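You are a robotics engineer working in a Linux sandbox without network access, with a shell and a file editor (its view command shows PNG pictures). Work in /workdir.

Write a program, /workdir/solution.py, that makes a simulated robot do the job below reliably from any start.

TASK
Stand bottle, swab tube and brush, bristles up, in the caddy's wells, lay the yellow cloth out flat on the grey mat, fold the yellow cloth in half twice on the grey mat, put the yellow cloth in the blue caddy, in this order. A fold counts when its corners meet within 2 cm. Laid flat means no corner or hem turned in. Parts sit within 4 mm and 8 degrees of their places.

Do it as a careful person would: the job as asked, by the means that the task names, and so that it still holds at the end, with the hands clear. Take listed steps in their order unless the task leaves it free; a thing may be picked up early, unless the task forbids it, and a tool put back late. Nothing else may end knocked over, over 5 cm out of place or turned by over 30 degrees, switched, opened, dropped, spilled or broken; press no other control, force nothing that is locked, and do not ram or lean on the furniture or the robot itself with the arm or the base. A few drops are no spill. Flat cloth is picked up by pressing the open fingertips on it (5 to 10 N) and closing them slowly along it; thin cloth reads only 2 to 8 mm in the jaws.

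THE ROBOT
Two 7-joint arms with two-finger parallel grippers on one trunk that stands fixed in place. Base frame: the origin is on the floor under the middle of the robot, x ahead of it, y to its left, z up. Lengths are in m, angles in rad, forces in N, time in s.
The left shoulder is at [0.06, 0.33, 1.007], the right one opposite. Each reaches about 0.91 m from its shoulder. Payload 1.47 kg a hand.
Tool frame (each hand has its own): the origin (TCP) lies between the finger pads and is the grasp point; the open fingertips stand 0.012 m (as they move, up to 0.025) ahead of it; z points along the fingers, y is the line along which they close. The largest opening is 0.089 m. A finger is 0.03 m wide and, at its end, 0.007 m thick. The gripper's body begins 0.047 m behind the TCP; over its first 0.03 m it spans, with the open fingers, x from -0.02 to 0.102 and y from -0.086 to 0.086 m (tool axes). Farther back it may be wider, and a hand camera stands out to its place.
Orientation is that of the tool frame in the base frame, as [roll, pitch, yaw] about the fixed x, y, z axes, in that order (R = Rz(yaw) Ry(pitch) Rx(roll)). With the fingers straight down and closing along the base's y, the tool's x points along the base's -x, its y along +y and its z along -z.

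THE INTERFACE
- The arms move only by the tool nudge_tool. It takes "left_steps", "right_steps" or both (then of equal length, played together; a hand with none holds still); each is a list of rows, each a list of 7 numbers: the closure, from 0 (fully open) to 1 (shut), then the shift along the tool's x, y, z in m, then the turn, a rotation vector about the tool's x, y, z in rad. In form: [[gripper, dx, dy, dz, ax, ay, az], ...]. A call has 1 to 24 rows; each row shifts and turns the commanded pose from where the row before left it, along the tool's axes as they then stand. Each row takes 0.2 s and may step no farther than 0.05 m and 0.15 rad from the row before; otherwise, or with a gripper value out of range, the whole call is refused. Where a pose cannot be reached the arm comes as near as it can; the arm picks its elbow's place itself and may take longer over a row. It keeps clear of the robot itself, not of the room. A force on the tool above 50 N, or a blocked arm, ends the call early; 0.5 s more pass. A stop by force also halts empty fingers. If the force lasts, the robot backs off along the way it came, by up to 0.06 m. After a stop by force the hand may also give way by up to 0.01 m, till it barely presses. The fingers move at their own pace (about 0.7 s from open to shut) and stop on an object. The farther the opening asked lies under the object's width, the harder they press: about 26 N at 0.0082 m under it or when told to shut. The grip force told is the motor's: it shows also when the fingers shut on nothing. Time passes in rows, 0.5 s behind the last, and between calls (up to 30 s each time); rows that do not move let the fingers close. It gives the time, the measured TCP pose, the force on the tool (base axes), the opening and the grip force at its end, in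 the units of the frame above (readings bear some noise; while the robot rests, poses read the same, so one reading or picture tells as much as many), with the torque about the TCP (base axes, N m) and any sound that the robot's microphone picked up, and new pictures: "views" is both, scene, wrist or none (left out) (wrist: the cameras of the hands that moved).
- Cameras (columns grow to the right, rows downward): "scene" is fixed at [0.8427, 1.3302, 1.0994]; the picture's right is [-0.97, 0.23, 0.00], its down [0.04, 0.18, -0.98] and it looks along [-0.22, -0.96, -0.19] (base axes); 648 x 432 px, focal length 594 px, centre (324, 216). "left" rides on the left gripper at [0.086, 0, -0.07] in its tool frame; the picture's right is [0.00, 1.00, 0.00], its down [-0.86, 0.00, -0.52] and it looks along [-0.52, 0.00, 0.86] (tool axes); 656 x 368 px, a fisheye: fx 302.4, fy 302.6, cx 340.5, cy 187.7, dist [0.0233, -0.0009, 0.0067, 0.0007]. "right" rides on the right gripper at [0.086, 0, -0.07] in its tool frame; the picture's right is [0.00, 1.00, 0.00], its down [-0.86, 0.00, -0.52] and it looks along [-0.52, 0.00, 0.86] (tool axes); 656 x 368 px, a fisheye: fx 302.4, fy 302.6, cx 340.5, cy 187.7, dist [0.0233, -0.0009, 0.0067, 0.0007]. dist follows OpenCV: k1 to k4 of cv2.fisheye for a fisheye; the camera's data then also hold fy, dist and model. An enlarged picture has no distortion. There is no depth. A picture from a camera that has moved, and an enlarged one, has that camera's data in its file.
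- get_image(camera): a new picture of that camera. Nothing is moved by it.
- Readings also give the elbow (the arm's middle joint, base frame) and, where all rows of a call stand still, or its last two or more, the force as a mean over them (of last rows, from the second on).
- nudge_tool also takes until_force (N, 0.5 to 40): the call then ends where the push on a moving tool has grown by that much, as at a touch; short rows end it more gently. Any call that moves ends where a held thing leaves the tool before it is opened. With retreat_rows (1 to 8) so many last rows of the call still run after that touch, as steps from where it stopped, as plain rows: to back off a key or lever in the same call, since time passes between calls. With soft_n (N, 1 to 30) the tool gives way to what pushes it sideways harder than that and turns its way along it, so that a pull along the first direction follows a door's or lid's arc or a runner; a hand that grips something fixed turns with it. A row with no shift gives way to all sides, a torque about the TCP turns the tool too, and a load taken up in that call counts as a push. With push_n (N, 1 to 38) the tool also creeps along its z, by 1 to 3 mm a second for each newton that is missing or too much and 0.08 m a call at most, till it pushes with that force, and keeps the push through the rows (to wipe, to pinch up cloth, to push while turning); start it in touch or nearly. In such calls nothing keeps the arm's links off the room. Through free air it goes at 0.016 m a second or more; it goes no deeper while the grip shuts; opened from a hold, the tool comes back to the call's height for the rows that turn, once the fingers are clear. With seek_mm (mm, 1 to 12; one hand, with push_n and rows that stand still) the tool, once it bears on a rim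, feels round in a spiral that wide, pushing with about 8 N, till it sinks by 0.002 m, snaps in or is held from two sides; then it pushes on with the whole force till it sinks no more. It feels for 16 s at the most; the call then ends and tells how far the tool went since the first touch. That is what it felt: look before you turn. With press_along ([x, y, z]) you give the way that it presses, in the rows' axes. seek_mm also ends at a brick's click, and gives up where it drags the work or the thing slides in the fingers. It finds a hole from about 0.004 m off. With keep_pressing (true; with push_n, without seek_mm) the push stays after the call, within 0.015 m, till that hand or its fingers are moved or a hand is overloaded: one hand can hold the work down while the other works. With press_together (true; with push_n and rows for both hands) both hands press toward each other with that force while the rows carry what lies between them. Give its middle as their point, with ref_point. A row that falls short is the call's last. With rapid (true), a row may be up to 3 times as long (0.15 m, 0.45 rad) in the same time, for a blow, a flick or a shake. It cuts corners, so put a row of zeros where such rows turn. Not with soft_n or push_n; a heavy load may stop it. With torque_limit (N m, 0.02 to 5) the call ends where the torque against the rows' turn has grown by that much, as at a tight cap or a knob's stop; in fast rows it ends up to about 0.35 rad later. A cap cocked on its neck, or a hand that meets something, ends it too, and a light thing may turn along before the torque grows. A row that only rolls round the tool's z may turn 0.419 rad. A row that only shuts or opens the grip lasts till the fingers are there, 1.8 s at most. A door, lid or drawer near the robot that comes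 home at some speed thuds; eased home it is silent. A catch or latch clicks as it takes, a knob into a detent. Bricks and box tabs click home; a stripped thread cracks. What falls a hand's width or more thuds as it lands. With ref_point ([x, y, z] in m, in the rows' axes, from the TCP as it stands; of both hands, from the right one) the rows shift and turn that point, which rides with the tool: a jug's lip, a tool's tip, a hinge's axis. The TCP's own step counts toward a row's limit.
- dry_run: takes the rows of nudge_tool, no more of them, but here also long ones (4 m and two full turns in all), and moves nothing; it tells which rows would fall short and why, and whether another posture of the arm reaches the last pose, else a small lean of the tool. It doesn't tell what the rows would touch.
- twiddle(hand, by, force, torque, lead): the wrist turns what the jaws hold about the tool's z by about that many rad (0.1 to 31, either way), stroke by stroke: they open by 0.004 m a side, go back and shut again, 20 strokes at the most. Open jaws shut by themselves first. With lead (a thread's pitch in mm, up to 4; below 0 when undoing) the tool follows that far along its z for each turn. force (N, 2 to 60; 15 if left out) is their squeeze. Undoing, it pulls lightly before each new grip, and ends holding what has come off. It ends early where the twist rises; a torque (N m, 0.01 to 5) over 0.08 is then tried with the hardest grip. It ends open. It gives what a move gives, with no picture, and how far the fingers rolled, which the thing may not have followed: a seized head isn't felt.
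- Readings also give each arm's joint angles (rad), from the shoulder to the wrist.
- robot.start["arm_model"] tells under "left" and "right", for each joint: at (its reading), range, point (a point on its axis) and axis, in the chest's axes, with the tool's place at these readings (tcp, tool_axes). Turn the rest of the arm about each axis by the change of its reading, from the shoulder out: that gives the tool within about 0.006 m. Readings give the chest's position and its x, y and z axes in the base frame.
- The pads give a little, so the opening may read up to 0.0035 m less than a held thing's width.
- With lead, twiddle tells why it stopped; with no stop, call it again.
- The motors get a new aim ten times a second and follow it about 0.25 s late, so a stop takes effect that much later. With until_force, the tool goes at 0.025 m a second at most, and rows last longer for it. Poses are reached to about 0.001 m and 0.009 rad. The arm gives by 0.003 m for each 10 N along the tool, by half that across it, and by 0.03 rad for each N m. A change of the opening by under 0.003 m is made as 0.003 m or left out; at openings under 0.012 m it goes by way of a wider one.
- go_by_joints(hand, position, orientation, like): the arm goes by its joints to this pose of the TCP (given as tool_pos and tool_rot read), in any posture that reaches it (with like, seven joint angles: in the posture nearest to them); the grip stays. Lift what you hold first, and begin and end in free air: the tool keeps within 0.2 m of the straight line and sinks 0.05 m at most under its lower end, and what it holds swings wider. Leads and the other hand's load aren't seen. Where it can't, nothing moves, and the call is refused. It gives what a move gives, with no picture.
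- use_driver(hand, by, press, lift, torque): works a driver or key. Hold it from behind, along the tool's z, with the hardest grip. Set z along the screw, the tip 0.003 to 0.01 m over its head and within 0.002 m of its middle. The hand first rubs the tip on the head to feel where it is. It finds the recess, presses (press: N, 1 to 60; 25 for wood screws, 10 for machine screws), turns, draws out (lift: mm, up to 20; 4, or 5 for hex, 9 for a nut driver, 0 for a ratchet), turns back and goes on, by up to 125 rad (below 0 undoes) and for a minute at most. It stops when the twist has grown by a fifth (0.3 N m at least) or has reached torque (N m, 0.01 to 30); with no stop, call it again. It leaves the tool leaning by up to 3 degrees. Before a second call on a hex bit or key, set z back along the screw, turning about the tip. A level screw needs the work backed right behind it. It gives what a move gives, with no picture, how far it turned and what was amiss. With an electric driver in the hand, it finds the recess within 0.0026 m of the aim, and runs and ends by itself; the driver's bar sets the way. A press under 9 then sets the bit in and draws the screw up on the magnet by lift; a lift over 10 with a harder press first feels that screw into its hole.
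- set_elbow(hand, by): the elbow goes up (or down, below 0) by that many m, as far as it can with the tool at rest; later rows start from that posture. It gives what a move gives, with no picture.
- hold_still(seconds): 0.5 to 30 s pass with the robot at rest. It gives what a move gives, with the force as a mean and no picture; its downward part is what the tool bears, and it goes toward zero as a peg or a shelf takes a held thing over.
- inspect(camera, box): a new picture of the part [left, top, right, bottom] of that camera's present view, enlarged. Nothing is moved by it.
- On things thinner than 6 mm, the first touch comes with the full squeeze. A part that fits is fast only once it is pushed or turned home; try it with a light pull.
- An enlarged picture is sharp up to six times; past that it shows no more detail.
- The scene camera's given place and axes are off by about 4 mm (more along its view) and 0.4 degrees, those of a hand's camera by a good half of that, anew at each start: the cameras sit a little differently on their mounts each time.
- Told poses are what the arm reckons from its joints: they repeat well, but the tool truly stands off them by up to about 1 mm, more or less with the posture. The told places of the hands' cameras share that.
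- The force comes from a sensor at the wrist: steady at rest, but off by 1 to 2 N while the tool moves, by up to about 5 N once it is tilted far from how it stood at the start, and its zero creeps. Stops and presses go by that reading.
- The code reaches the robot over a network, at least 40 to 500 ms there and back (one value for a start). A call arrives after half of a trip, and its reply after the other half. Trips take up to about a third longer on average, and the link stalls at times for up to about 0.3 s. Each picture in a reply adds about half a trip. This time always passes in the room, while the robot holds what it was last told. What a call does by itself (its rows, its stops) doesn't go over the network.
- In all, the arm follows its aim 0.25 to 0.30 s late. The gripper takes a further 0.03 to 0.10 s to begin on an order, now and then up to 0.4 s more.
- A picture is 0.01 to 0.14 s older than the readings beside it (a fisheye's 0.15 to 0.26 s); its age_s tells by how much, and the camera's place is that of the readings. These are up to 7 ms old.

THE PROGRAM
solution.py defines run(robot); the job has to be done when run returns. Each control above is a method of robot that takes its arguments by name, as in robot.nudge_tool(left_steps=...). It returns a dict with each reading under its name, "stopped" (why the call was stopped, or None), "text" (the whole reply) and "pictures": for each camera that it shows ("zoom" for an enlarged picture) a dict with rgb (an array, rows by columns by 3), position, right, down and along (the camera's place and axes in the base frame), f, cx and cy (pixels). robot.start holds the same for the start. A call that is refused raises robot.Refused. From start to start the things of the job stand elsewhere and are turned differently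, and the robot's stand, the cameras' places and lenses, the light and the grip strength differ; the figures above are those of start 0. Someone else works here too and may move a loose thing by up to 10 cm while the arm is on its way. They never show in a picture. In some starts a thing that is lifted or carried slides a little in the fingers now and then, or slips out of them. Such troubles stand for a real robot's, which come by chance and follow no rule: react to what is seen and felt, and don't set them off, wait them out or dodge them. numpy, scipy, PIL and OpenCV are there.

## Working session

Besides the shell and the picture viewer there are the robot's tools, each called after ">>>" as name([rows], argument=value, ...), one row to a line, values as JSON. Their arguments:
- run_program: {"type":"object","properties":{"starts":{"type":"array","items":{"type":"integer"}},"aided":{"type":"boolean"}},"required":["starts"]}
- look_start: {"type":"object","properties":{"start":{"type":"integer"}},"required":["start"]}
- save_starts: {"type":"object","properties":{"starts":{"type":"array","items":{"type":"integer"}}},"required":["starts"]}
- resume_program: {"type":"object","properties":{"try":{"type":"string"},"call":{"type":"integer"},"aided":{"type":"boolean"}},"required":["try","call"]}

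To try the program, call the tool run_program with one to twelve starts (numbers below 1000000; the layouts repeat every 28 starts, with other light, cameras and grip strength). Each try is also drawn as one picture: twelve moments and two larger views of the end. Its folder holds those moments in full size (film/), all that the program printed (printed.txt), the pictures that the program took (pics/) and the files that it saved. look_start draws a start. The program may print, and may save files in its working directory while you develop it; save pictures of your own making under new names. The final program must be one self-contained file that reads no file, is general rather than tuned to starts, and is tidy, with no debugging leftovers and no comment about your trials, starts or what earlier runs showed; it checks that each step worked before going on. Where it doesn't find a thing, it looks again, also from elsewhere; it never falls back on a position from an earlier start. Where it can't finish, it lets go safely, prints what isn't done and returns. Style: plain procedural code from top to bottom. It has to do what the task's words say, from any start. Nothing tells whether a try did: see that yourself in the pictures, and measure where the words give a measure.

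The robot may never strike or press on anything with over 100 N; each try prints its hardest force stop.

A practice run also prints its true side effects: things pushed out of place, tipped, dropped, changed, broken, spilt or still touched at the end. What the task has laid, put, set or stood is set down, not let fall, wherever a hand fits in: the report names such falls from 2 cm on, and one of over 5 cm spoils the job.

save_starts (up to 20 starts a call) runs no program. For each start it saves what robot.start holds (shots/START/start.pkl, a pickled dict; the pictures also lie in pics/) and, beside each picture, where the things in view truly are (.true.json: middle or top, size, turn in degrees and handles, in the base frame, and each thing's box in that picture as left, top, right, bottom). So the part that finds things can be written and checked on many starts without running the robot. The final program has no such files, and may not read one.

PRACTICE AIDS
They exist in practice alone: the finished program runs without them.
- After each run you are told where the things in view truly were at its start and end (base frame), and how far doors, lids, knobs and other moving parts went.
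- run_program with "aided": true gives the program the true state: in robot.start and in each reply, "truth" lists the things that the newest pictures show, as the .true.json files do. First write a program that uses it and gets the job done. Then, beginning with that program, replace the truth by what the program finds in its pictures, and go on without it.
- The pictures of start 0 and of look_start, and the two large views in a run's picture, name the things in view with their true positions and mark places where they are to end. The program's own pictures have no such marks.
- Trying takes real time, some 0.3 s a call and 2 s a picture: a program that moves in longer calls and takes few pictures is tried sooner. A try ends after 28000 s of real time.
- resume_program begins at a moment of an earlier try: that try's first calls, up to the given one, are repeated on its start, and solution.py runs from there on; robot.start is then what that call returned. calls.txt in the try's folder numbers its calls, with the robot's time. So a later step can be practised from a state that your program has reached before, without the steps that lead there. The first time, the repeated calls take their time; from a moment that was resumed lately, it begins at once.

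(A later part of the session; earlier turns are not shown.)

```bash
cd /workdir; ls; wc -l src/*.py; cat src/cloth_move.py
```

```text
out
pics
runs
shots
solution.py
src
start0
tools
   330 src/base.py
   186 src/bench.py
    44 src/c1.py
    48 src/c10.py
    29 src/c11.py
    47 src/c12.py
    32 src/c13.py
    41 src/c14.py
    40 src/c15.py
    51 src/c16.py
    17 src/c17.py
    26 src/c18.py
    21 src/c19.py
    42 src/c2.py
    21 src/c20.py
    20 src/c21.py
    14 src/c22.py
    25 src/c23.py
    21 src/c24.py
    17 src/c25.py
    11 src/c26.py
    24 src/c27.py
    23 src/c3.py
    21 src/c4.py
    23 src/c5.py
    33 src/c6.py
    18 src/c7.py
    19 src/c8.py
    16 src/c9.py
    57 src/cdev.py
   577 src/cloth_move.py
   183 src/cloth_see.py
    11 src/d1.py
    34 src/dev.py
    26 src/e1.py
    24 src/e2.py
    16 src/e3.py
    17 src/e4.py
    12 src/e5.py
     9 src/e6.py
    24 src/e7.py
    13 src/e8.py
   471 src/items.py
    37 src/main.py
   130 src/old_cloth_move.py
   574 src/old_cloth_move10.py
   397 src/old_cloth_move2.py
   413 src/old_cloth_move3.py
   432 src/old_cloth_move4.py
   434 src/old_cloth_move5.py
   480 src/old_cloth_move6.py
   534 src/old_cloth_move7.py
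   510 src/old_cloth_move8.py
   539 src/old_cloth_move9.py
  7214 total
# ---------------------------------------------------------------- taking hold of the cloth

OFF = 0.005  # how far beyond the cloth's edge the outer finger comes down
DEPTH = 0.033  # how far inside that edge the inner finger does


def holds_cloth(hand):
    return GRIP[hand] == 1 and width(hand) > 0.0005


def fingertips(hand):
    p, R = pose(hand)
    return p + tip_ahead(width(hand)) * R[:, 2]


def heading_of(hand):
    return outward(hand, pose(hand)[0]) + twist(hand, *pose(hand))


def touch_pose(hand, xy, heading, opening, roll=np.eye(3), least=0.0):
    """The least leaning tool pose that has the fingertips on the bench about xy and the hand clear, or None."""
    for tilt in np.arange(least, least + 0.8, 0.025) * np.sign(np.cos(heading - outward(hand, xy))):
        R = roll @ lean(heading, tilt)
        touch = tip_ahead(opening) * R[:, 2] - np.clip(0.08 * tilt, -0.012, 0.012) * R[:, 0]
        p = vec(xy - touch[:2], WORLD["table"] + 0.002 + tip_drop(R, opening))
        if spare_reach(hand, p + 0.05 * UP, R) > 0.005:
            free = abs(twist(hand, p, R)) < 2.7 and xy[0] > WORLD["edge"] + 0.02 and clearance(p, R, opening, obstacles(None)) > 0.004
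            return (p, R) if free else None
    return None


def step_roll(edge, gap):
    """The roll that keeps the outer finger on the mat while the inner one, so far from it, stands on an edge's layers."""
    return rotv(edge.get("thick", 0) / (max(gap, 0.016) + 0.007) * np.cross(vec(edge["inward"], 0), UP))


def pinch_pose(hand, edge, side, depth=DEPTH):
    """The pose for pinching an edge or corner along its inward line, the camera on the given side of that line."""
    xy, heading = edge["at"] + (depth - OFF) / 2 * edge["inward"], bearing(edge["inward"]) + side * np.pi / 2
    return touch_pose(hand, xy, heading, depth + OFF, step_roll(edge, depth + OFF), edge.get("tilt", 0.0))


def glide(by, to, rows, **options):
    """Shift hands, hand -> vector, while their closure goes to a value."""
    steps = {h: [[g, *(by[h] @ pose(h)[1] / rows), 0, 0, 0] for g in np.linspace(GRIP[h], to, rows + 1)[1:]] for h in by}
    GRIP.update(dict.fromkeys(by, to))
    return play(steps, **options)


def touch_down(hand, p, R):
    """Come down from just above a pose till the fingertips bear on the bench."""
    move({hand: [(vec(p[:2], pose(hand)[0][2]), R), (p + 0.02 * UP, R)]}, step=0.015)
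    go(hand, p - 0.008 * UP, R, step=0.005, until_force=3)


def lift(hands):
    move({h: [(within_reach(h, pose(h)[0] + 0.06 * UP, pose(h)[1]), pose(h)[1])] for h in hands}, step=0.015)


def hover(hand, p, R):
    """Go over a pose with open fingers and look at the cloth from there."""
    if not holds_cloth(other(hand)):
        make_room(hand, p)
    GRIP[hand] = 0.0
    low = norm(pose(hand)[0] - p) < 0.08
    travel(hand, p + 0.05 * UP, R, over=0.05 if low else 0.17, rest=2)
    return see_cloth(picture(hand), p, 0.12, 0.0006)


def nip(grips, edge, opening):
    """Press the fingertips down about an edge, hand -> pose, and push it toward the inner fingers, which stay where they are."""
    gaps, rows = np.linspace(opening, 0, int(opening / 0.0045) + 1), {}
    for hand, (p, R) in grips.items():
        unrolled = step_roll(edge, opening).T @ R
        inner = [step_roll(edge, gap) @ (vec(gap / 2 * edge["inward"], 0) + tip_ahead(opening) * unrolled[:, 2]) for gap in gaps]
        poses = [(p + inner[0] - finger, step_roll(edge, gap) @ unrolled) for gap, finger in zip(gaps, inner)]
        rows[hand] = [[closure(gap), *((p1 - p0) @ R0), *Rot.from_matrix(R0.T @ R1).as_rotvec()] for gap, (p0, R0), (p1, R1) in zip(gaps[1:], poses, poses[1:])]
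        GRIP[hand] = closure(opening)
        touch_down(hand, p, R)
    press = {"push_n": 7, "press_along": unit(sum(-UP @ R for _, R in grips.values())).tolist()}
    jaws(list(grips), closure(opening), rows=2, **press)
    for hand in grips: show('pressed', hand); print('    moment', NOW[hand + '_moment'], 'tipz', round(fingertips(hand)[2], 4))  # DEV
    GRIP.update(dict.fromkeys(grips, 1.0))
    play(rows, **press)
    for hand in grips: show('nipped', hand); print('    moment', NOW[hand + '_moment'], 'tipz', round(fingertips(hand)[2], 4))  # DEV


def pinch(hand, edge, side, depths):
    """Pinch up the cloth at an edge or corner, deeper at each try; returns the depth that held, or None."""
    for depth in depths:
        grip = pinch_pose(hand, edge, side, depth)
        view = grip and hover(hand, *grip)
        if view is None:
            return None
        if "doubt" in edge:
            tip = tip_near(tips(view), edge, 0.02)
            seen = view["line"][np.argmin(np.linalg.norm(view["line"] - edge["at"], axis=1))] if tip is None else tip["at"]
        else:
            line = edge["at"] + np.outer(np.arange(-0.03, 0.03, 0.0005), edge["inward"])
            inside = sample(view, view["mask"], line) > 0.5
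            seen = edge["at"] if inside.all() else line[np.argmax(inside)]
        print('   hover', hand, edge["at"], seen - edge["at"], round(np.arccos(min(1,-grip[1][2, 2])), 2))  # DEV
        edge, moved = dict(edge, at=seen), norm(seen - edge["at"])
        grip = pinch_pose(hand, edge, side, depth)
        if grip is None or moved > 0.02:
            return None
        nip({hand: grip}, edge, depth + OFF)
        shift(hand, 0.008 * UP, rest=1)
        print('   pinched', hand, depth, width(hand))  # DEV
        if width(hand) > 0.0015:
            return depth
        release([hand])
    return None


def release(hands, aside=0.018):
    """Open the hands, each gliding outward so that its inner finger does not push the cloth, and lift them."""
    ways = {h: unit(pose(h)[1][:2, 1]) for h in hands}
    glide({h: vec(aside * way * np.sign(way @ (pose(h)[0][:2] - on_mat(0, 0))), 0) for h, way in ways.items()}, closure(0.036), 4)
    lift(hands)


def tip_pose(xy, height, R):
    """The tool pose that has the lowest corner of the shut fingertips so high over the mat at xy."""
    return vec(xy - tip_ahead(0) * R[:2, 2], WORLD["table"] + 0.002 + height + tip_drop(R, 0)), R


def hold_pose(hand, xy, height, heading, tilt=0.0, roll=np.eye(3)):
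    """Likewise, for a tool that leans toward heading by tilt, is rolled so, and leans from the shoulder as much as the arm needs."""
    axis = vec(toward(outward(hand, xy) - np.pi / 2), 0)
    for angle in np.arange(0, 1.3, 0.03):
        p, R = tip_pose(xy, height, roll @ rotv(angle * axis) @ lean(heading, tilt))
        if spare_reach(hand, p, R) > 0.02:
            break
    return within_reach(hand, p, R), R


def draw(steps, step=0.022, rest=0):
    """Move hands that hold the cloth through steps, each hand -> pose; False if one lost it or did not arrive."""
    hands = list(steps[0])
    move({h: [s[h] for s in steps] for h in hands}, step=step, turn=0.12, rest=rest)
    if not all(holds_cloth(h) and norm(pose(h)[0] - steps[-1][h][0]) < 0.015 for h in hands): show('DRAW FAILED'); print('   ', [(NOW[h + "_joint angles"], steps[-1][h][0]) for h in hands], NOW['text'][:400])  # DEV
    return all(holds_cloth(h) and norm(pose(h)[0] - steps[-1][h][0]) < 0.015 for h in hands)


def put_down():
    """Let go of whatever the hands still hold, after drawing it down on to the mat if it hangs."""
    shut, hands = [h for h in HANDS if GRIP[h] == 1], [h for h in HANDS if holds_cloth(h)]
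    if any(fingertips(h)[2] > WORLD["table"] + 0.045 for h in hands):
        height = min(fingertips(h)[2] for h in hands) - WORLD["table"]
        spots = ((0.09, max(height, 0.12), 0.5), (0.09, 0.015, 0))
        if len(hands) == 1:
            shut, GRIP[other(hands[0])] = hands, 0.0
            park(other(hands[0]))
            spots = ((-0.06, max(height, 0.25), 0.5), (0.04, 0.1, 0.2), (0.14, 0.015, 0))
        draw([{h: hold_pose(h, on_mat(-0.04, SIGN[h] * y if h == "left" or len(hands) == 2 else y), z, share * heading_of(h)) for h in hands} for y, z, share in spots])
        WORLD["cloth"] = on_mat(0, 0)
    if shut:
        release(shut)


# ---------------------------------------------------------------- laying the cloth out

def grab(view):
    """Take a loop of the cloth's top layer with one hand, away from its outline; returns that hand, or None."""
    depth = ndimage.distance_transform_edt(view["mask"])
    spots = places(view, depth > 0.75 * depth.max())[::20]
    for hand in HANDS:
        for xy in sorted(spots, key=lambda xy: norm(xy - SHOULDER[hand][:2])):
            grip = touch_pose(hand, xy, outward(hand, xy), 0.055)
            if grip:
                p, R = grip
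                park(other(hand))
                GRIP[hand] = closure(0.055)
                travel(hand, p + 0.06 * UP, R)
                go(hand, p + 0.007 * UP, R, step=0.012)
                jaws(hand, 1.0, rows=7)
                shift(hand, 0.025 * UP, rest=1)
                print('   grabbed', hand, xy, 'w', width(hand) * 1000)  # DEV
                if width(hand) < 0.0018:
                    jaws(hand, closure(0.055), rows=3)
                    touch_down(hand, p, R)
                    jaws(hand, 1.0, rows=11, push_n=6)
                    shift(hand, 0.025 * UP, rest=1)
                    print('   grabbed again', 'w', width(hand) * 1000)  # DEV
                return hand if holds_cloth(hand) else None
    raise Trouble("the yellow cloth is out of reach")


def level(hand, slant, dip=0.0):
    """Tool axes with the camera underneath and the fingers about level, slanted toward the other arm."""
    return lean(-SIGN[hand] * slant, np.pi / 2 - dip) @ rotv(np.pi * UP)


def take_hanging(hand, hung, z, by_hem):
    """Take the hanging cloth by the faces of its lowest corner, about at z, or of a hem beside that, which leaves no crease.

    hung(turn) is the pose in which the other hand holds the cloth turned by so much. The cloth is turned till the hand
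    sees that part edge on. False if it was not taken.
    """
    holder, slants, least = other(hand), [0.8, 1.2, 1.6], {}
    rise, thin, backs = (0.06, 0.042, (0.052, 0.036)) if by_hem else (0.02, 0.026, (0.006,))

    def watch(slant):
        R = level(hand, slant, 0.25)
        return vec(fingertips(holder)[:2] - 0.28 * toward(-SIGN[hand] * slant), max(z - 0.03, WORLD["table"] + 0.125)) - R @ CAMERA, R

    for turn in (0.9, 0.0, -0.9, None, None):
        turn, thin = (min(least, key=least.get), 0.07) if turn is None else (turn, thin)
        if not draw([{holder: hung(SIGN[holder] * turn)}], 0.03, rest=4):
            break
        if not least:
            jaws(hand, 0.0)
            unwind(hand, *watch(1.2), wrist=(1.6, 1.1, 1.1))
        slants.reverse()
        cams, least[turn] = [], 1.0
        for slant in slants:
            go(hand, *watch(slant), rest=1)
            cams.append(picture(hand))
            snap('h'); print('   watch', hand, round(1000 * norm(pose(hand)[0] - watch(slant)[0])), NOW[hand + "_joint angles"])  # DEV
        found = lowest_corner(cams, vec(fingertips(holder)[:2], z), rise)
        if found is None:
            continue
        tip, z = found[0], found[0][2]
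        least[turn], edges, cam = min(((norm(e[0] - e[1]), e, cam) for e, cam in zip(found[1], cams)), key=lambda seen: seen[0])
        print('   lowest', turn, tip, near_corner(tip), [round(1000 * norm(e[0] - e[1])) for e in found[1]], slants)  # DEV
        if least[turn] > thin:
            continue
        R, middle = level(hand, -SIGN[hand] * bearing(tip - cam["position"])), edges.mean(0)
        middle[2] = max(middle[2], WORLD["table"] + 0.135)
        GRIP[hand], least[turn] = closure(0.075), 0.5
        go(hand, middle - 0.14 * R[:, 2], R)
        for back in backs:
            go(hand, middle - back * R[:, 2], R, step=0.02, rest=1)
            hand_view('at', hand)  # DEV
            jaws(hand, 1.0, rows=6)
            jaws(hand, 1.0, rows=2)
            hand_view('shut', hand); print('   taken', hand, 'w', width(hand) * 1000, round(1000 * norm(pose(hand)[0] - middle + back * R[:, 2])), NOW[hand + "_joint angles"], near_corner(pose(hand)[0]))  # DEV
            if holds_cloth(hand):
                return True
            jaws(hand, closure(0.075), rows=3)
        go(hand, middle - 0.14 * R[:, 2], R)
        GRIP[hand] = 0.0
    return False


def blend(a, b, t):
    return a @ rotv(t * Rot.from_matrix(a.T @ b).as_rotvec())


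def swing_level(goal):
    """Bring two hands that hold the cloth one above the other to poses side by side, along arcs that keep their distance."""
    start = {h: pose(h) for h in HANDS}
    middles, gaps = ([(pair["left"][0] + side * pair["right"][0]) / 2 for pair in (start, goal)] for side in (1, -1))
    steps = []
    for t in np.linspace(0.2, 1, 5):
        gap = unit(gaps[0] + t * (gaps[1] - gaps[0])) * (norm(gaps[0]) + np.sqrt(t) * (norm(gaps[1]) - norm(gaps[0])) - 0.03 * t * (1 - t))
        steps.append({h: (middles[0] + t * (middles[1] - middles[0]) + SIGN[h] * gap, blend(start[h][1], goal[h][1], t)) for h in HANDS})
    return draw(steps, 0.03)


def expose_hem(view):
    """Get a free hem out of a heap: hang the cloth from a corner, take it near the opposite one too and lay it down doubled.

    The line between the hands is then beside the diagonal, so the larger half stands out with two of its corners.
    """
    first = grab(view)
    if first is None:
        return
    second, axis, height = other(first), on_mat(-0.08, -0.02), 0.53
    start, WORLD["cloth"] = fingertips(first)[:2], on_mat(0, 0)

    def by_loop(turn):
        return hold_pose(first, axis, height, outward(first, axis) + turn)

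    def by_corner(turn):
        return hold_pose(second, axis, height, outward(second, axis) + turn, 1.0)

    if not (draw([{first: hold_pose(first, start + 0.3 * (axis - start), 0.3, heading_of(first))}], 0.03)
            and take_hanging(second, by_loop, WORLD["table"] + 0.31, False)):
< truncated lines 345-373 >
...ps("right"))[:2] / 2, (fingertips("left") - fingertips("right"))[:2]
    span, askew = norm(across) - 0.002, wrap(bearing(across) - turn - np.pi / 2)
    headings = {h: turn - SIGN[h] * np.pi * (0.75 if away else 0.25) + SIGN[h] * np.pi / 2 for h in HANDS}
    twists = {h: heading_of(h) - headings[h] for h in HANDS}

    def both(xy, height, apart, share=0.0):
        half = apart / 2 * toward(turn + np.pi / 2 + share * askew)
        poses = {h: hold_pose(h, xy + SIGN[h] * half, height, headings[h] + share * twists[h]) for h in HANDS}
        return poses if min(spare_reach(h, *poses[h]) for h in HANDS) > 0.018 else both(xy - vec(0.004, 0), height, apart, share)

    def pull():
        return (NOW["right_ft_force"][1] - NOW["left_ft_force"][1]) / 2

    WORLD.update(cloth=on_mat(0, 0), held_away=away)
    hang = on_mat(-0.04, -0.01)
    rise = [both(middle + t * (hang - middle), 0.04 + 0.31 * t, span - 0.012 * np.sqrt(t), 1 - t) for t in np.linspace(0.1, 1, 6)]
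    if not draw(rise, rest=3):
        return
    slack, span, widest = pull(), span - 0.012, SIDE - 0.044 if span < SIDE - 0.04 else span + 0.015
    while pull() - slack < 1.2 and span < widest:
        span += 0.006
        if not draw([both(hang, 0.35, span)], rest=3):
            return
    print(f'   span {span:.3f} pull {pull() - slack:.2f}')  # DEV
    span -= 0.004 if pull() - slack > 1.2 else 0.001
    end, aside = ahead * (SIDE / 2 - 0.023) - 0.006, np.clip(2 * (span - 0.255), 0, 0.07) - 0.004
    way = ((0.29, 0.32, 0), (0.29, 0.275, 0), (0.245, 0.23, 0), (0.16, 0.145, 0), (0.07, 0.065, 0), (-0.004, 0.02, 0), (0, 0.018, 0.002))
    draw([both(on_mat(end - ahead * back, aside), height, span - loose) for back, height, loose in way], 0.02)


def one_hem(view, a, b):
    """Whether two tips pass for the ends of one hem: both look like corners, and the outline runs straight between them."""
    line = np.roll(view["line"], -a["index"], 0)
    bulge = min(gap_to_segment(part, a["at"], b["at"]).max() for part in np.split(line, [(b["index"] - a["index"]) % len(line) or 1]))
    return 0.255 < norm(a["at"] - b["at"]) < SIDE + 0.014 and a["doubt"] + b["doubt"] < 2 * SURE and bulge < 0.02


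def spread(view):
    """Lay the cloth anew by the two ends of a hem, if possible not the one held last; False if there is no such pair."""
    print('  tips', [(t["at"], round(float(t["doubt"]), 1), near_corner(t["at"])) for t in view["tips"] if t["doubt"] < 5])  # DEV
    pairs = []
    for a, b in product(view["tips"], repeat=2):
        across = a["at"] - b["at"]
        turns = [cross(unit(across), t["inward"]) for t in (a, b)]
        if unit(across)[1] > 0.45 and turns[0] * turns[1] > 0 and one_hem(view, a, b) and pinch_pose("left", a, 1) and pinch_pose("right", b, -1):
            away = bool(turns[0] > 0)
            pairs.append((a["doubt"] + b["doubt"] - 60 * norm(across) + 3 * (away == WORLD.get("held_away", True)), a, b, away))
    if pairs:
        _, a, b, away = min(pairs, key=lambda pair: pair[0])
        print('  pair', a["at"], b["at"], round(a["doubt"], 1), round(b["doubt"], 1), away)  # DEV
        if pinch("right", b, -1, (DEPTH, 0.04, 0.052)) and pinch("left", a, 1, (DEPTH, 0.04, 0.052)):
            lay_out(away)
    return bool(pairs)


def smooth(square, corners):
    """Press on the tips at both ends of a hem and slide them to the corners of a square on the mat; False if they are too far off."""
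    if None in corners:
        return False
    mat = WORLD["mat"]
    turn = np.clip(square[2] - mat[2], -0.05, 0.05)
    room = (MAT - SIDE * (np.cos(turn) + abs(np.sin(turn)))) / 2 - 0.012
    middle = np.clip((square[:2] - mat[:2]) @ toward(mat[2] + vec(0, np.pi / 2)), -room, room)
    goals = corners_of(vec(on_mat(*middle), mat[2] + turn))
    moves = [goal["at"] - tip["at"] for tip, goal in zip(corners, goals)]
    print('  strokes', [np.round(m * 1000) for m in moves])  # DEV
    hem = min(({"right": 0, "left": 3}, {"right": 1, "left": 2}), key=lambda hem: sum(moves[k] @ goals[k]["inward"] - norm(moves[k]) / 2 for k in hem.values()))
    grips = {}
    for hand, k in hem.items():
        ends = [c[k]["at"] + 0.002 * goals[k]["inward"] for c in (corners, goals)]
        far = max(ends, key=lambda xy: norm(xy - SHOULDER[hand][:2]))
        grip = touch_pose(hand, far, bearing(goals[k]["inward"]) + SIGN[hand] * np.pi / 2, 0.003)
        if grip is None or norm(moves[k]) > 0.06:
            return False
        grips[hand] = (grip[0] + vec(ends[0] - far, 0), grip[1])
    for hand, (p, R) in grips.items():
        GRIP[hand] = closure(0.003)
        travel(hand, p + 0.03 * UP, R)
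        touch_down(hand, p, R)
    move({h: [(pose(h)[0] + vec(moves[k], 0), pose(h)[1])] for h, k in hem.items()}, step=0.005, push_n=4)
    lift(HANDS)
    return True


def pat(hand, xy, way, height):
    """Sweep a curled edge outward along way, at a height over the mat, and press it flat at xy."""
    grip = next(filter(None, (touch_pose(hand, xy, bearing(way) + side * np.pi / 2, 0.003) for side in np.sign(cross(way, xy - SHOULDER[hand][:2])) * vec(1, -1))), None)
    if grip is not None:
        p, R = grip
        make_room(hand, p)
        GRIP[hand] = closure(0.003)
        travel(hand, p + vec(-0.045 * way, 0.04), R, over=0.07 if norm(pose(hand)[0] - p) < 0.15 else 0.17)
        move({hand: [(p + vec(-0.04 * way, height), R), (p + vec(-0.015 * way, height), R), (p + (height + 0.003) * UP, R)]}, step=0.006)
        go(hand, p - 0.004 * UP, R, step=0.004, until_force=4)
        lift([hand])


def blunt_corners(view, square):
    """The corners of a cloth that lies open whose tips are turned in, each as the middle of its fold and the way outward."""
    found = []
    for corner in corners_of(square) if view["area"] > 0.8 * SIDE ** 2 else []:
        depth = view["line"] @ corner["inward"]
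        fold = view["line"][depth < depth.min() + 0.006]
        if 0.027 < np.ptp(cross(fold, corner["inward"])) < 0.09:
            found.append((fold.mean(0), -corner["inward"]))
    return found


# ---------------------------------------------------------------- folding the cloth and putting it away

def fold_lengthwise(square):
    """Pinch up the cloth's middle line with both hands, let the halves hang together and lay them down; False if it was lost."""
    opening, turn, ahead = 0.04, square[2], toward(WORLD["mat"][2])
    hems = {h: square[:2] + SIGN[h] * SIDE / 2 * toward(turn + np.pi / 2) for h in ("right", "left")}
    grips = {h: touch_pose(h, hems[h] + 0.02 * unit(square[:2] - hems[h]), turn - SIGN[h] * np.pi / 2, opening) for h in hems}
    for hand, grip in grips.items():
        view = grip and hover(hand, *grip)
        if view is None or np.linalg.norm(view["line"] - hems[hand], axis=1).min() > 0.012:
            return False
    for hand, (p, R) in grips.items():
        GRIP[hand] = closure(opening)
        touch_down(hand, p, R)
    jaws(HANDS, closure(opening), rows=2, push_n=7)
    jaws(HANDS, 1.0, rows=9, push_n=7)
    show('ridge')  # DEV
    middle = (fingertips("left") + fingertips("right"))[:2] / 2
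    half, drop = norm(fingertips("left") - fingertips("right")) / 2 - 0.001, (SIDE - opening) / 2

    def both(xy, height, turn=WORLD["mat"][2], roll=0.0):
        rolled = rotv(roll * np.cross(vec(ahead, 0), UP))
        return {h: hold_pose(h, xy + SIGN[h] * half * toward(turn + np.pi / 2), height, turn - SIGN[h] * np.pi / 2, 0, rolled) for h in HANDS}

    end = on_mat(-0.15 + opening / 2, 0)
    way = ((drop + 0.01, drop + 0.025, 0), (drop + 0.01, drop, 0), (0.09, 0.085, 0.1), (0.04, 0.04, 0.2), (0, 0.012, 0.3))
    if not (draw([both(middle, 0.012, turn)]) and draw([both(middle, 0.08, turn), both(middle, drop + 0.025)])
            and draw([both(end + back * ahead, height, roll=roll) for back, height, roll in way])):
        return False
    release(HANDS, 0.012)
    WORLD["cloth"] = end + 0.06 * ahead
    return True


def lower_and_release():
    """Give up a fold: bring both hands straight down to the mat and open them."""
    move({h: [(pose(h)[0] - max(fingertips(h)[2] - WORLD["table"] - 0.03, 0) * UP, pose(h)[1])] for h in HANDS}, step=0.02)
    release(HANDS)


def fold_across(view, depth):
    """Fold the right end of the once folded cloth on to its left end, a hand at each corner; False if it was not carried over."""
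    middle, ahead, left, size = folded_box(view)
    end = {"at": middle - (size[1] / 2 - 0.002) * left, "inward": left, "thick": 0.0021}
    line = view["line"] - middle
    hems = fit_line(line[(np.abs(line @ left) < size[1] / 2 - 0.025) & (line @ ahead > 0)])[1]
    way = unit(hems / (hems @ left) + 0.005 * ahead)
    # The near hand leans far forward, which keeps its body away from the other hand's.
    tilts, rolls = {"left": 0.0, "right": 1.0}, {"left": 0.8, "right": 0.4}
    places = {"left": size[0] / 2 - 0.034, "right": 0.018 - size[0] / 2}
    grips = {h: pinch_pose(h, dict(end, at=end["at"] + places[h] * ahead, tilt=tilts[h]), -1, depth) for h in HANDS}
    view = None not in grips.values() and hover("left", *grips["left"])
    if not view or np.linalg.norm(view["line"] - end["at"] - places["left"] * ahead, axis=1).min() > 0.008:
        return False
    p, R = grips["right"]
    GRIP["right"] = 0.0
    travel("right", p + vec(-0.09 * ahead, 0.04), R, over=0.12)
    go("right", p + 0.04 * UP, R, rest=1)
    done = norm(pose("right")[0] - p) < 0.045
    if done:
        nip(grips, end, depth + OFF)
        starts, run = {h: fingertips(h)[:2] for h in HANDS}, SIDE - 2 * depth - VAR['short']

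        def both(t):
            """The hands turn over with the cloth, so that the pinched hem falls open outward."""
            along, height = run / 2 * (1 - np.cos(t) * (1 - 0.08 * np.sin(t))), 0.013 + 0.017 * t / np.pi + 0.095 * np.sin(t)
            turn = np.clip(t / 1.5 - 0.7, 0, 1) * vec(-ahead, 0)
            return {h: hold_pose(h, starts[h] + along * way, height, bearing(ahead), tilts[h], rotv(rolls[h] * turn)) for h in HANDS}

        done = draw([{h: (pose(h)[0] + 0.012 * UP, pose(h)[1]) for h in HANDS}], rest=2)
        cl('raised'); show('raised')  # DEV
        done = done and width("left") > 0.003 and draw([both(t) for t in np.linspace(0.25, np.pi, 12)], 0.02, rest=1)
        cl('down'); show('down')  # DEV
    if done:
        jaws(HANDS, closure(0.036), rows=4)
        move({h: [(within_reach(h, pose(h)[0] + vec(0.045 * left, 0.03), pose(h)[1]), pose(h)[1])] for h in HANDS}, step=0.012)
        lift(HANDS)
        cl('folded')  # DEV
        WORLD.update(cloth=middle + SIDE / 4 * left, diagonal=unit(ahead + left))
    elif GRIP["right"] == 1:
        lower_and_release()
    shift("right", vec(-0.08 * ahead - 0.05 * left, 0.0))
    park("right")
    return done


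def lies_in_tray(view):
    middle, ahead = tray()
    return np.abs((view["line"] - middle) @ toward(bearing(ahead) + vec(0, np.pi / 2))).max() < 0.104


def stow(view):
    """Take the folded cloth by the corner where its folds meet and draw it over the caddy's wall into the tray; False if it is out of reach."""
    middle, ahead, left, size = folded_box(view)
    out = max((a * size[0] / 2 * ahead + b * size[1] / 2 * left for a in (-1, 1) for b in (-1, 1)), key=lambda v: -v @ WORLD["diagonal"])
    corner, inward, opening = middle + out, -unit(out), 0.06
    park("left")
    find_wells_again()
    grip = touch_pose("right", corner + 0.014 * inward, bearing(inward), opening)
    if grip is None:
        return False
    view = hover("right", *grip)
    if view is None or abs(((view["line"] - corner) @ inward).min() - 0.004) > 0.012 or abs(cross(view["middle"] - corner, inward)) > 0.02:
        print('   moved?', view and (((view["line"] - corner) @ inward).min(), cross(view["middle"] - corner, inward)))  # DEV
        return True
    GRIP["right"] = closure(opening)
    touch_down("right", *grip)
    jaws("right", GRIP["right"], rows=2, push_n=4)
    jaws("right", 1.0, rows=12, push_n=4)
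    show('corner', 'right')  # DEV
    goal, ahead = tray()
    left = ahead[::-1] * [-1, 1]
    way = ((-0.035, 0.28, 0.03, 1.1), (-0.008, 0.2, 0.05, 1.25), (0.006, 0.14, 0.065, 1.25), (0.01, 0.07, 0.085, 1.2), (0, 0.01, 0.08, 0.9),
           (-0.04, -0.04, 0.045, 0.7), (-0.072, -0.072, 0.016, 0.7))
    way = [spot for spot in way[:-1] if spot[1] < (corner - goal) @ left] + [way[-1]]
    draw([{"right": hold_pose("right", goal + x * ahead + y * left, height, bearing(ahead) + turn)} for x, y, height, turn in way], 0.02, rest=1)
    cl('in tray')  # DEV
    WORLD.update(diagonal=toward(heading_of("right")), cloth=fingertips("right")[:2] + 0.09 * toward(heading_of("right")))
    if fingertips("right")[2] < WORLD["table"] + 0.045:
        jaws("right", closure(0.03), rows=4)
        lift(["right"])
    return True


def put_cloth_away():
    """Look at the cloth and take the next step that its state calls for, till it lies folded in the tray."""
    WORLD.update(cloth=WORLD["heap"][:, :2].mean(0) if len(WORLD["heap"]) else on_mat(0, 0), heap=np.zeros((0, 4)))
    folds, strokes, patted, stale, misses = 0, 0, False, 0, 0
    for _ in range(90):
        view = find_cloth()
        snap('o'); print(f'LOOK folds {folds} area {view["area"] / SIDE ** 2:.3f} t={NOW["time"]:.0f}')  # DEV
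        square, share = fit_square(view), view["area"] / SIDE ** 2
        corners, blunt = [tip_near(view["tips"], corner, 0.07) for corner in corners_of(square)], blunt_corners(view, square)
        packed = folds == 2 and lies_folded(view, 2)
        if packed and lies_in_tray(view):
            return
        if packed and not patted:
            middle, ahead, left, size = folded_box(view)
            pat("left", middle + (size[0] / 2 - 0.017) * ahead + (size[1] / 2 - 0.009) * left, left, 0.015)
            cl('patted'); closeup(middle + size[0] / 2 * ahead + size[1] / 2 * left)  # DEV
            patted = True
        elif packed:
            folds = 2 if stow(view) else 3
        elif folds == 1 and misses < 3 and lies_folded(view, 1) and margin_on_mat(view["line"]) > 0:
            folds += fold_across(view, 0.038 + 0.006 * misses)
            misses += 1
        elif lies_flat(view, corners):
            folds, strokes, patted, stale, misses = int(fold_lengthwise(square)), 0, False, 0, 0
        elif share > 0.91 and strokes < 4 and smooth(square, corners):
            strokes += 1
        elif blunt and not patted and share > 0.95 and stale > 1:
            for xy, way in blunt:
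                print('  sweep', xy, way)  # DEV
                pat("left" if xy[1] > square[1] or xy[0] > square[0] else "right", xy + 0.008 * way, way, 0.004)
            strokes, patted = min(strokes, 2), True
        else:
            if folds or not spread(view):
                expose_hem(view)
            folds, strokes, patted, stale = 0, 0, False, stale + 1
        put_down()
    raise Trouble("the yellow cloth did not come to lie folded in the caddy")
```

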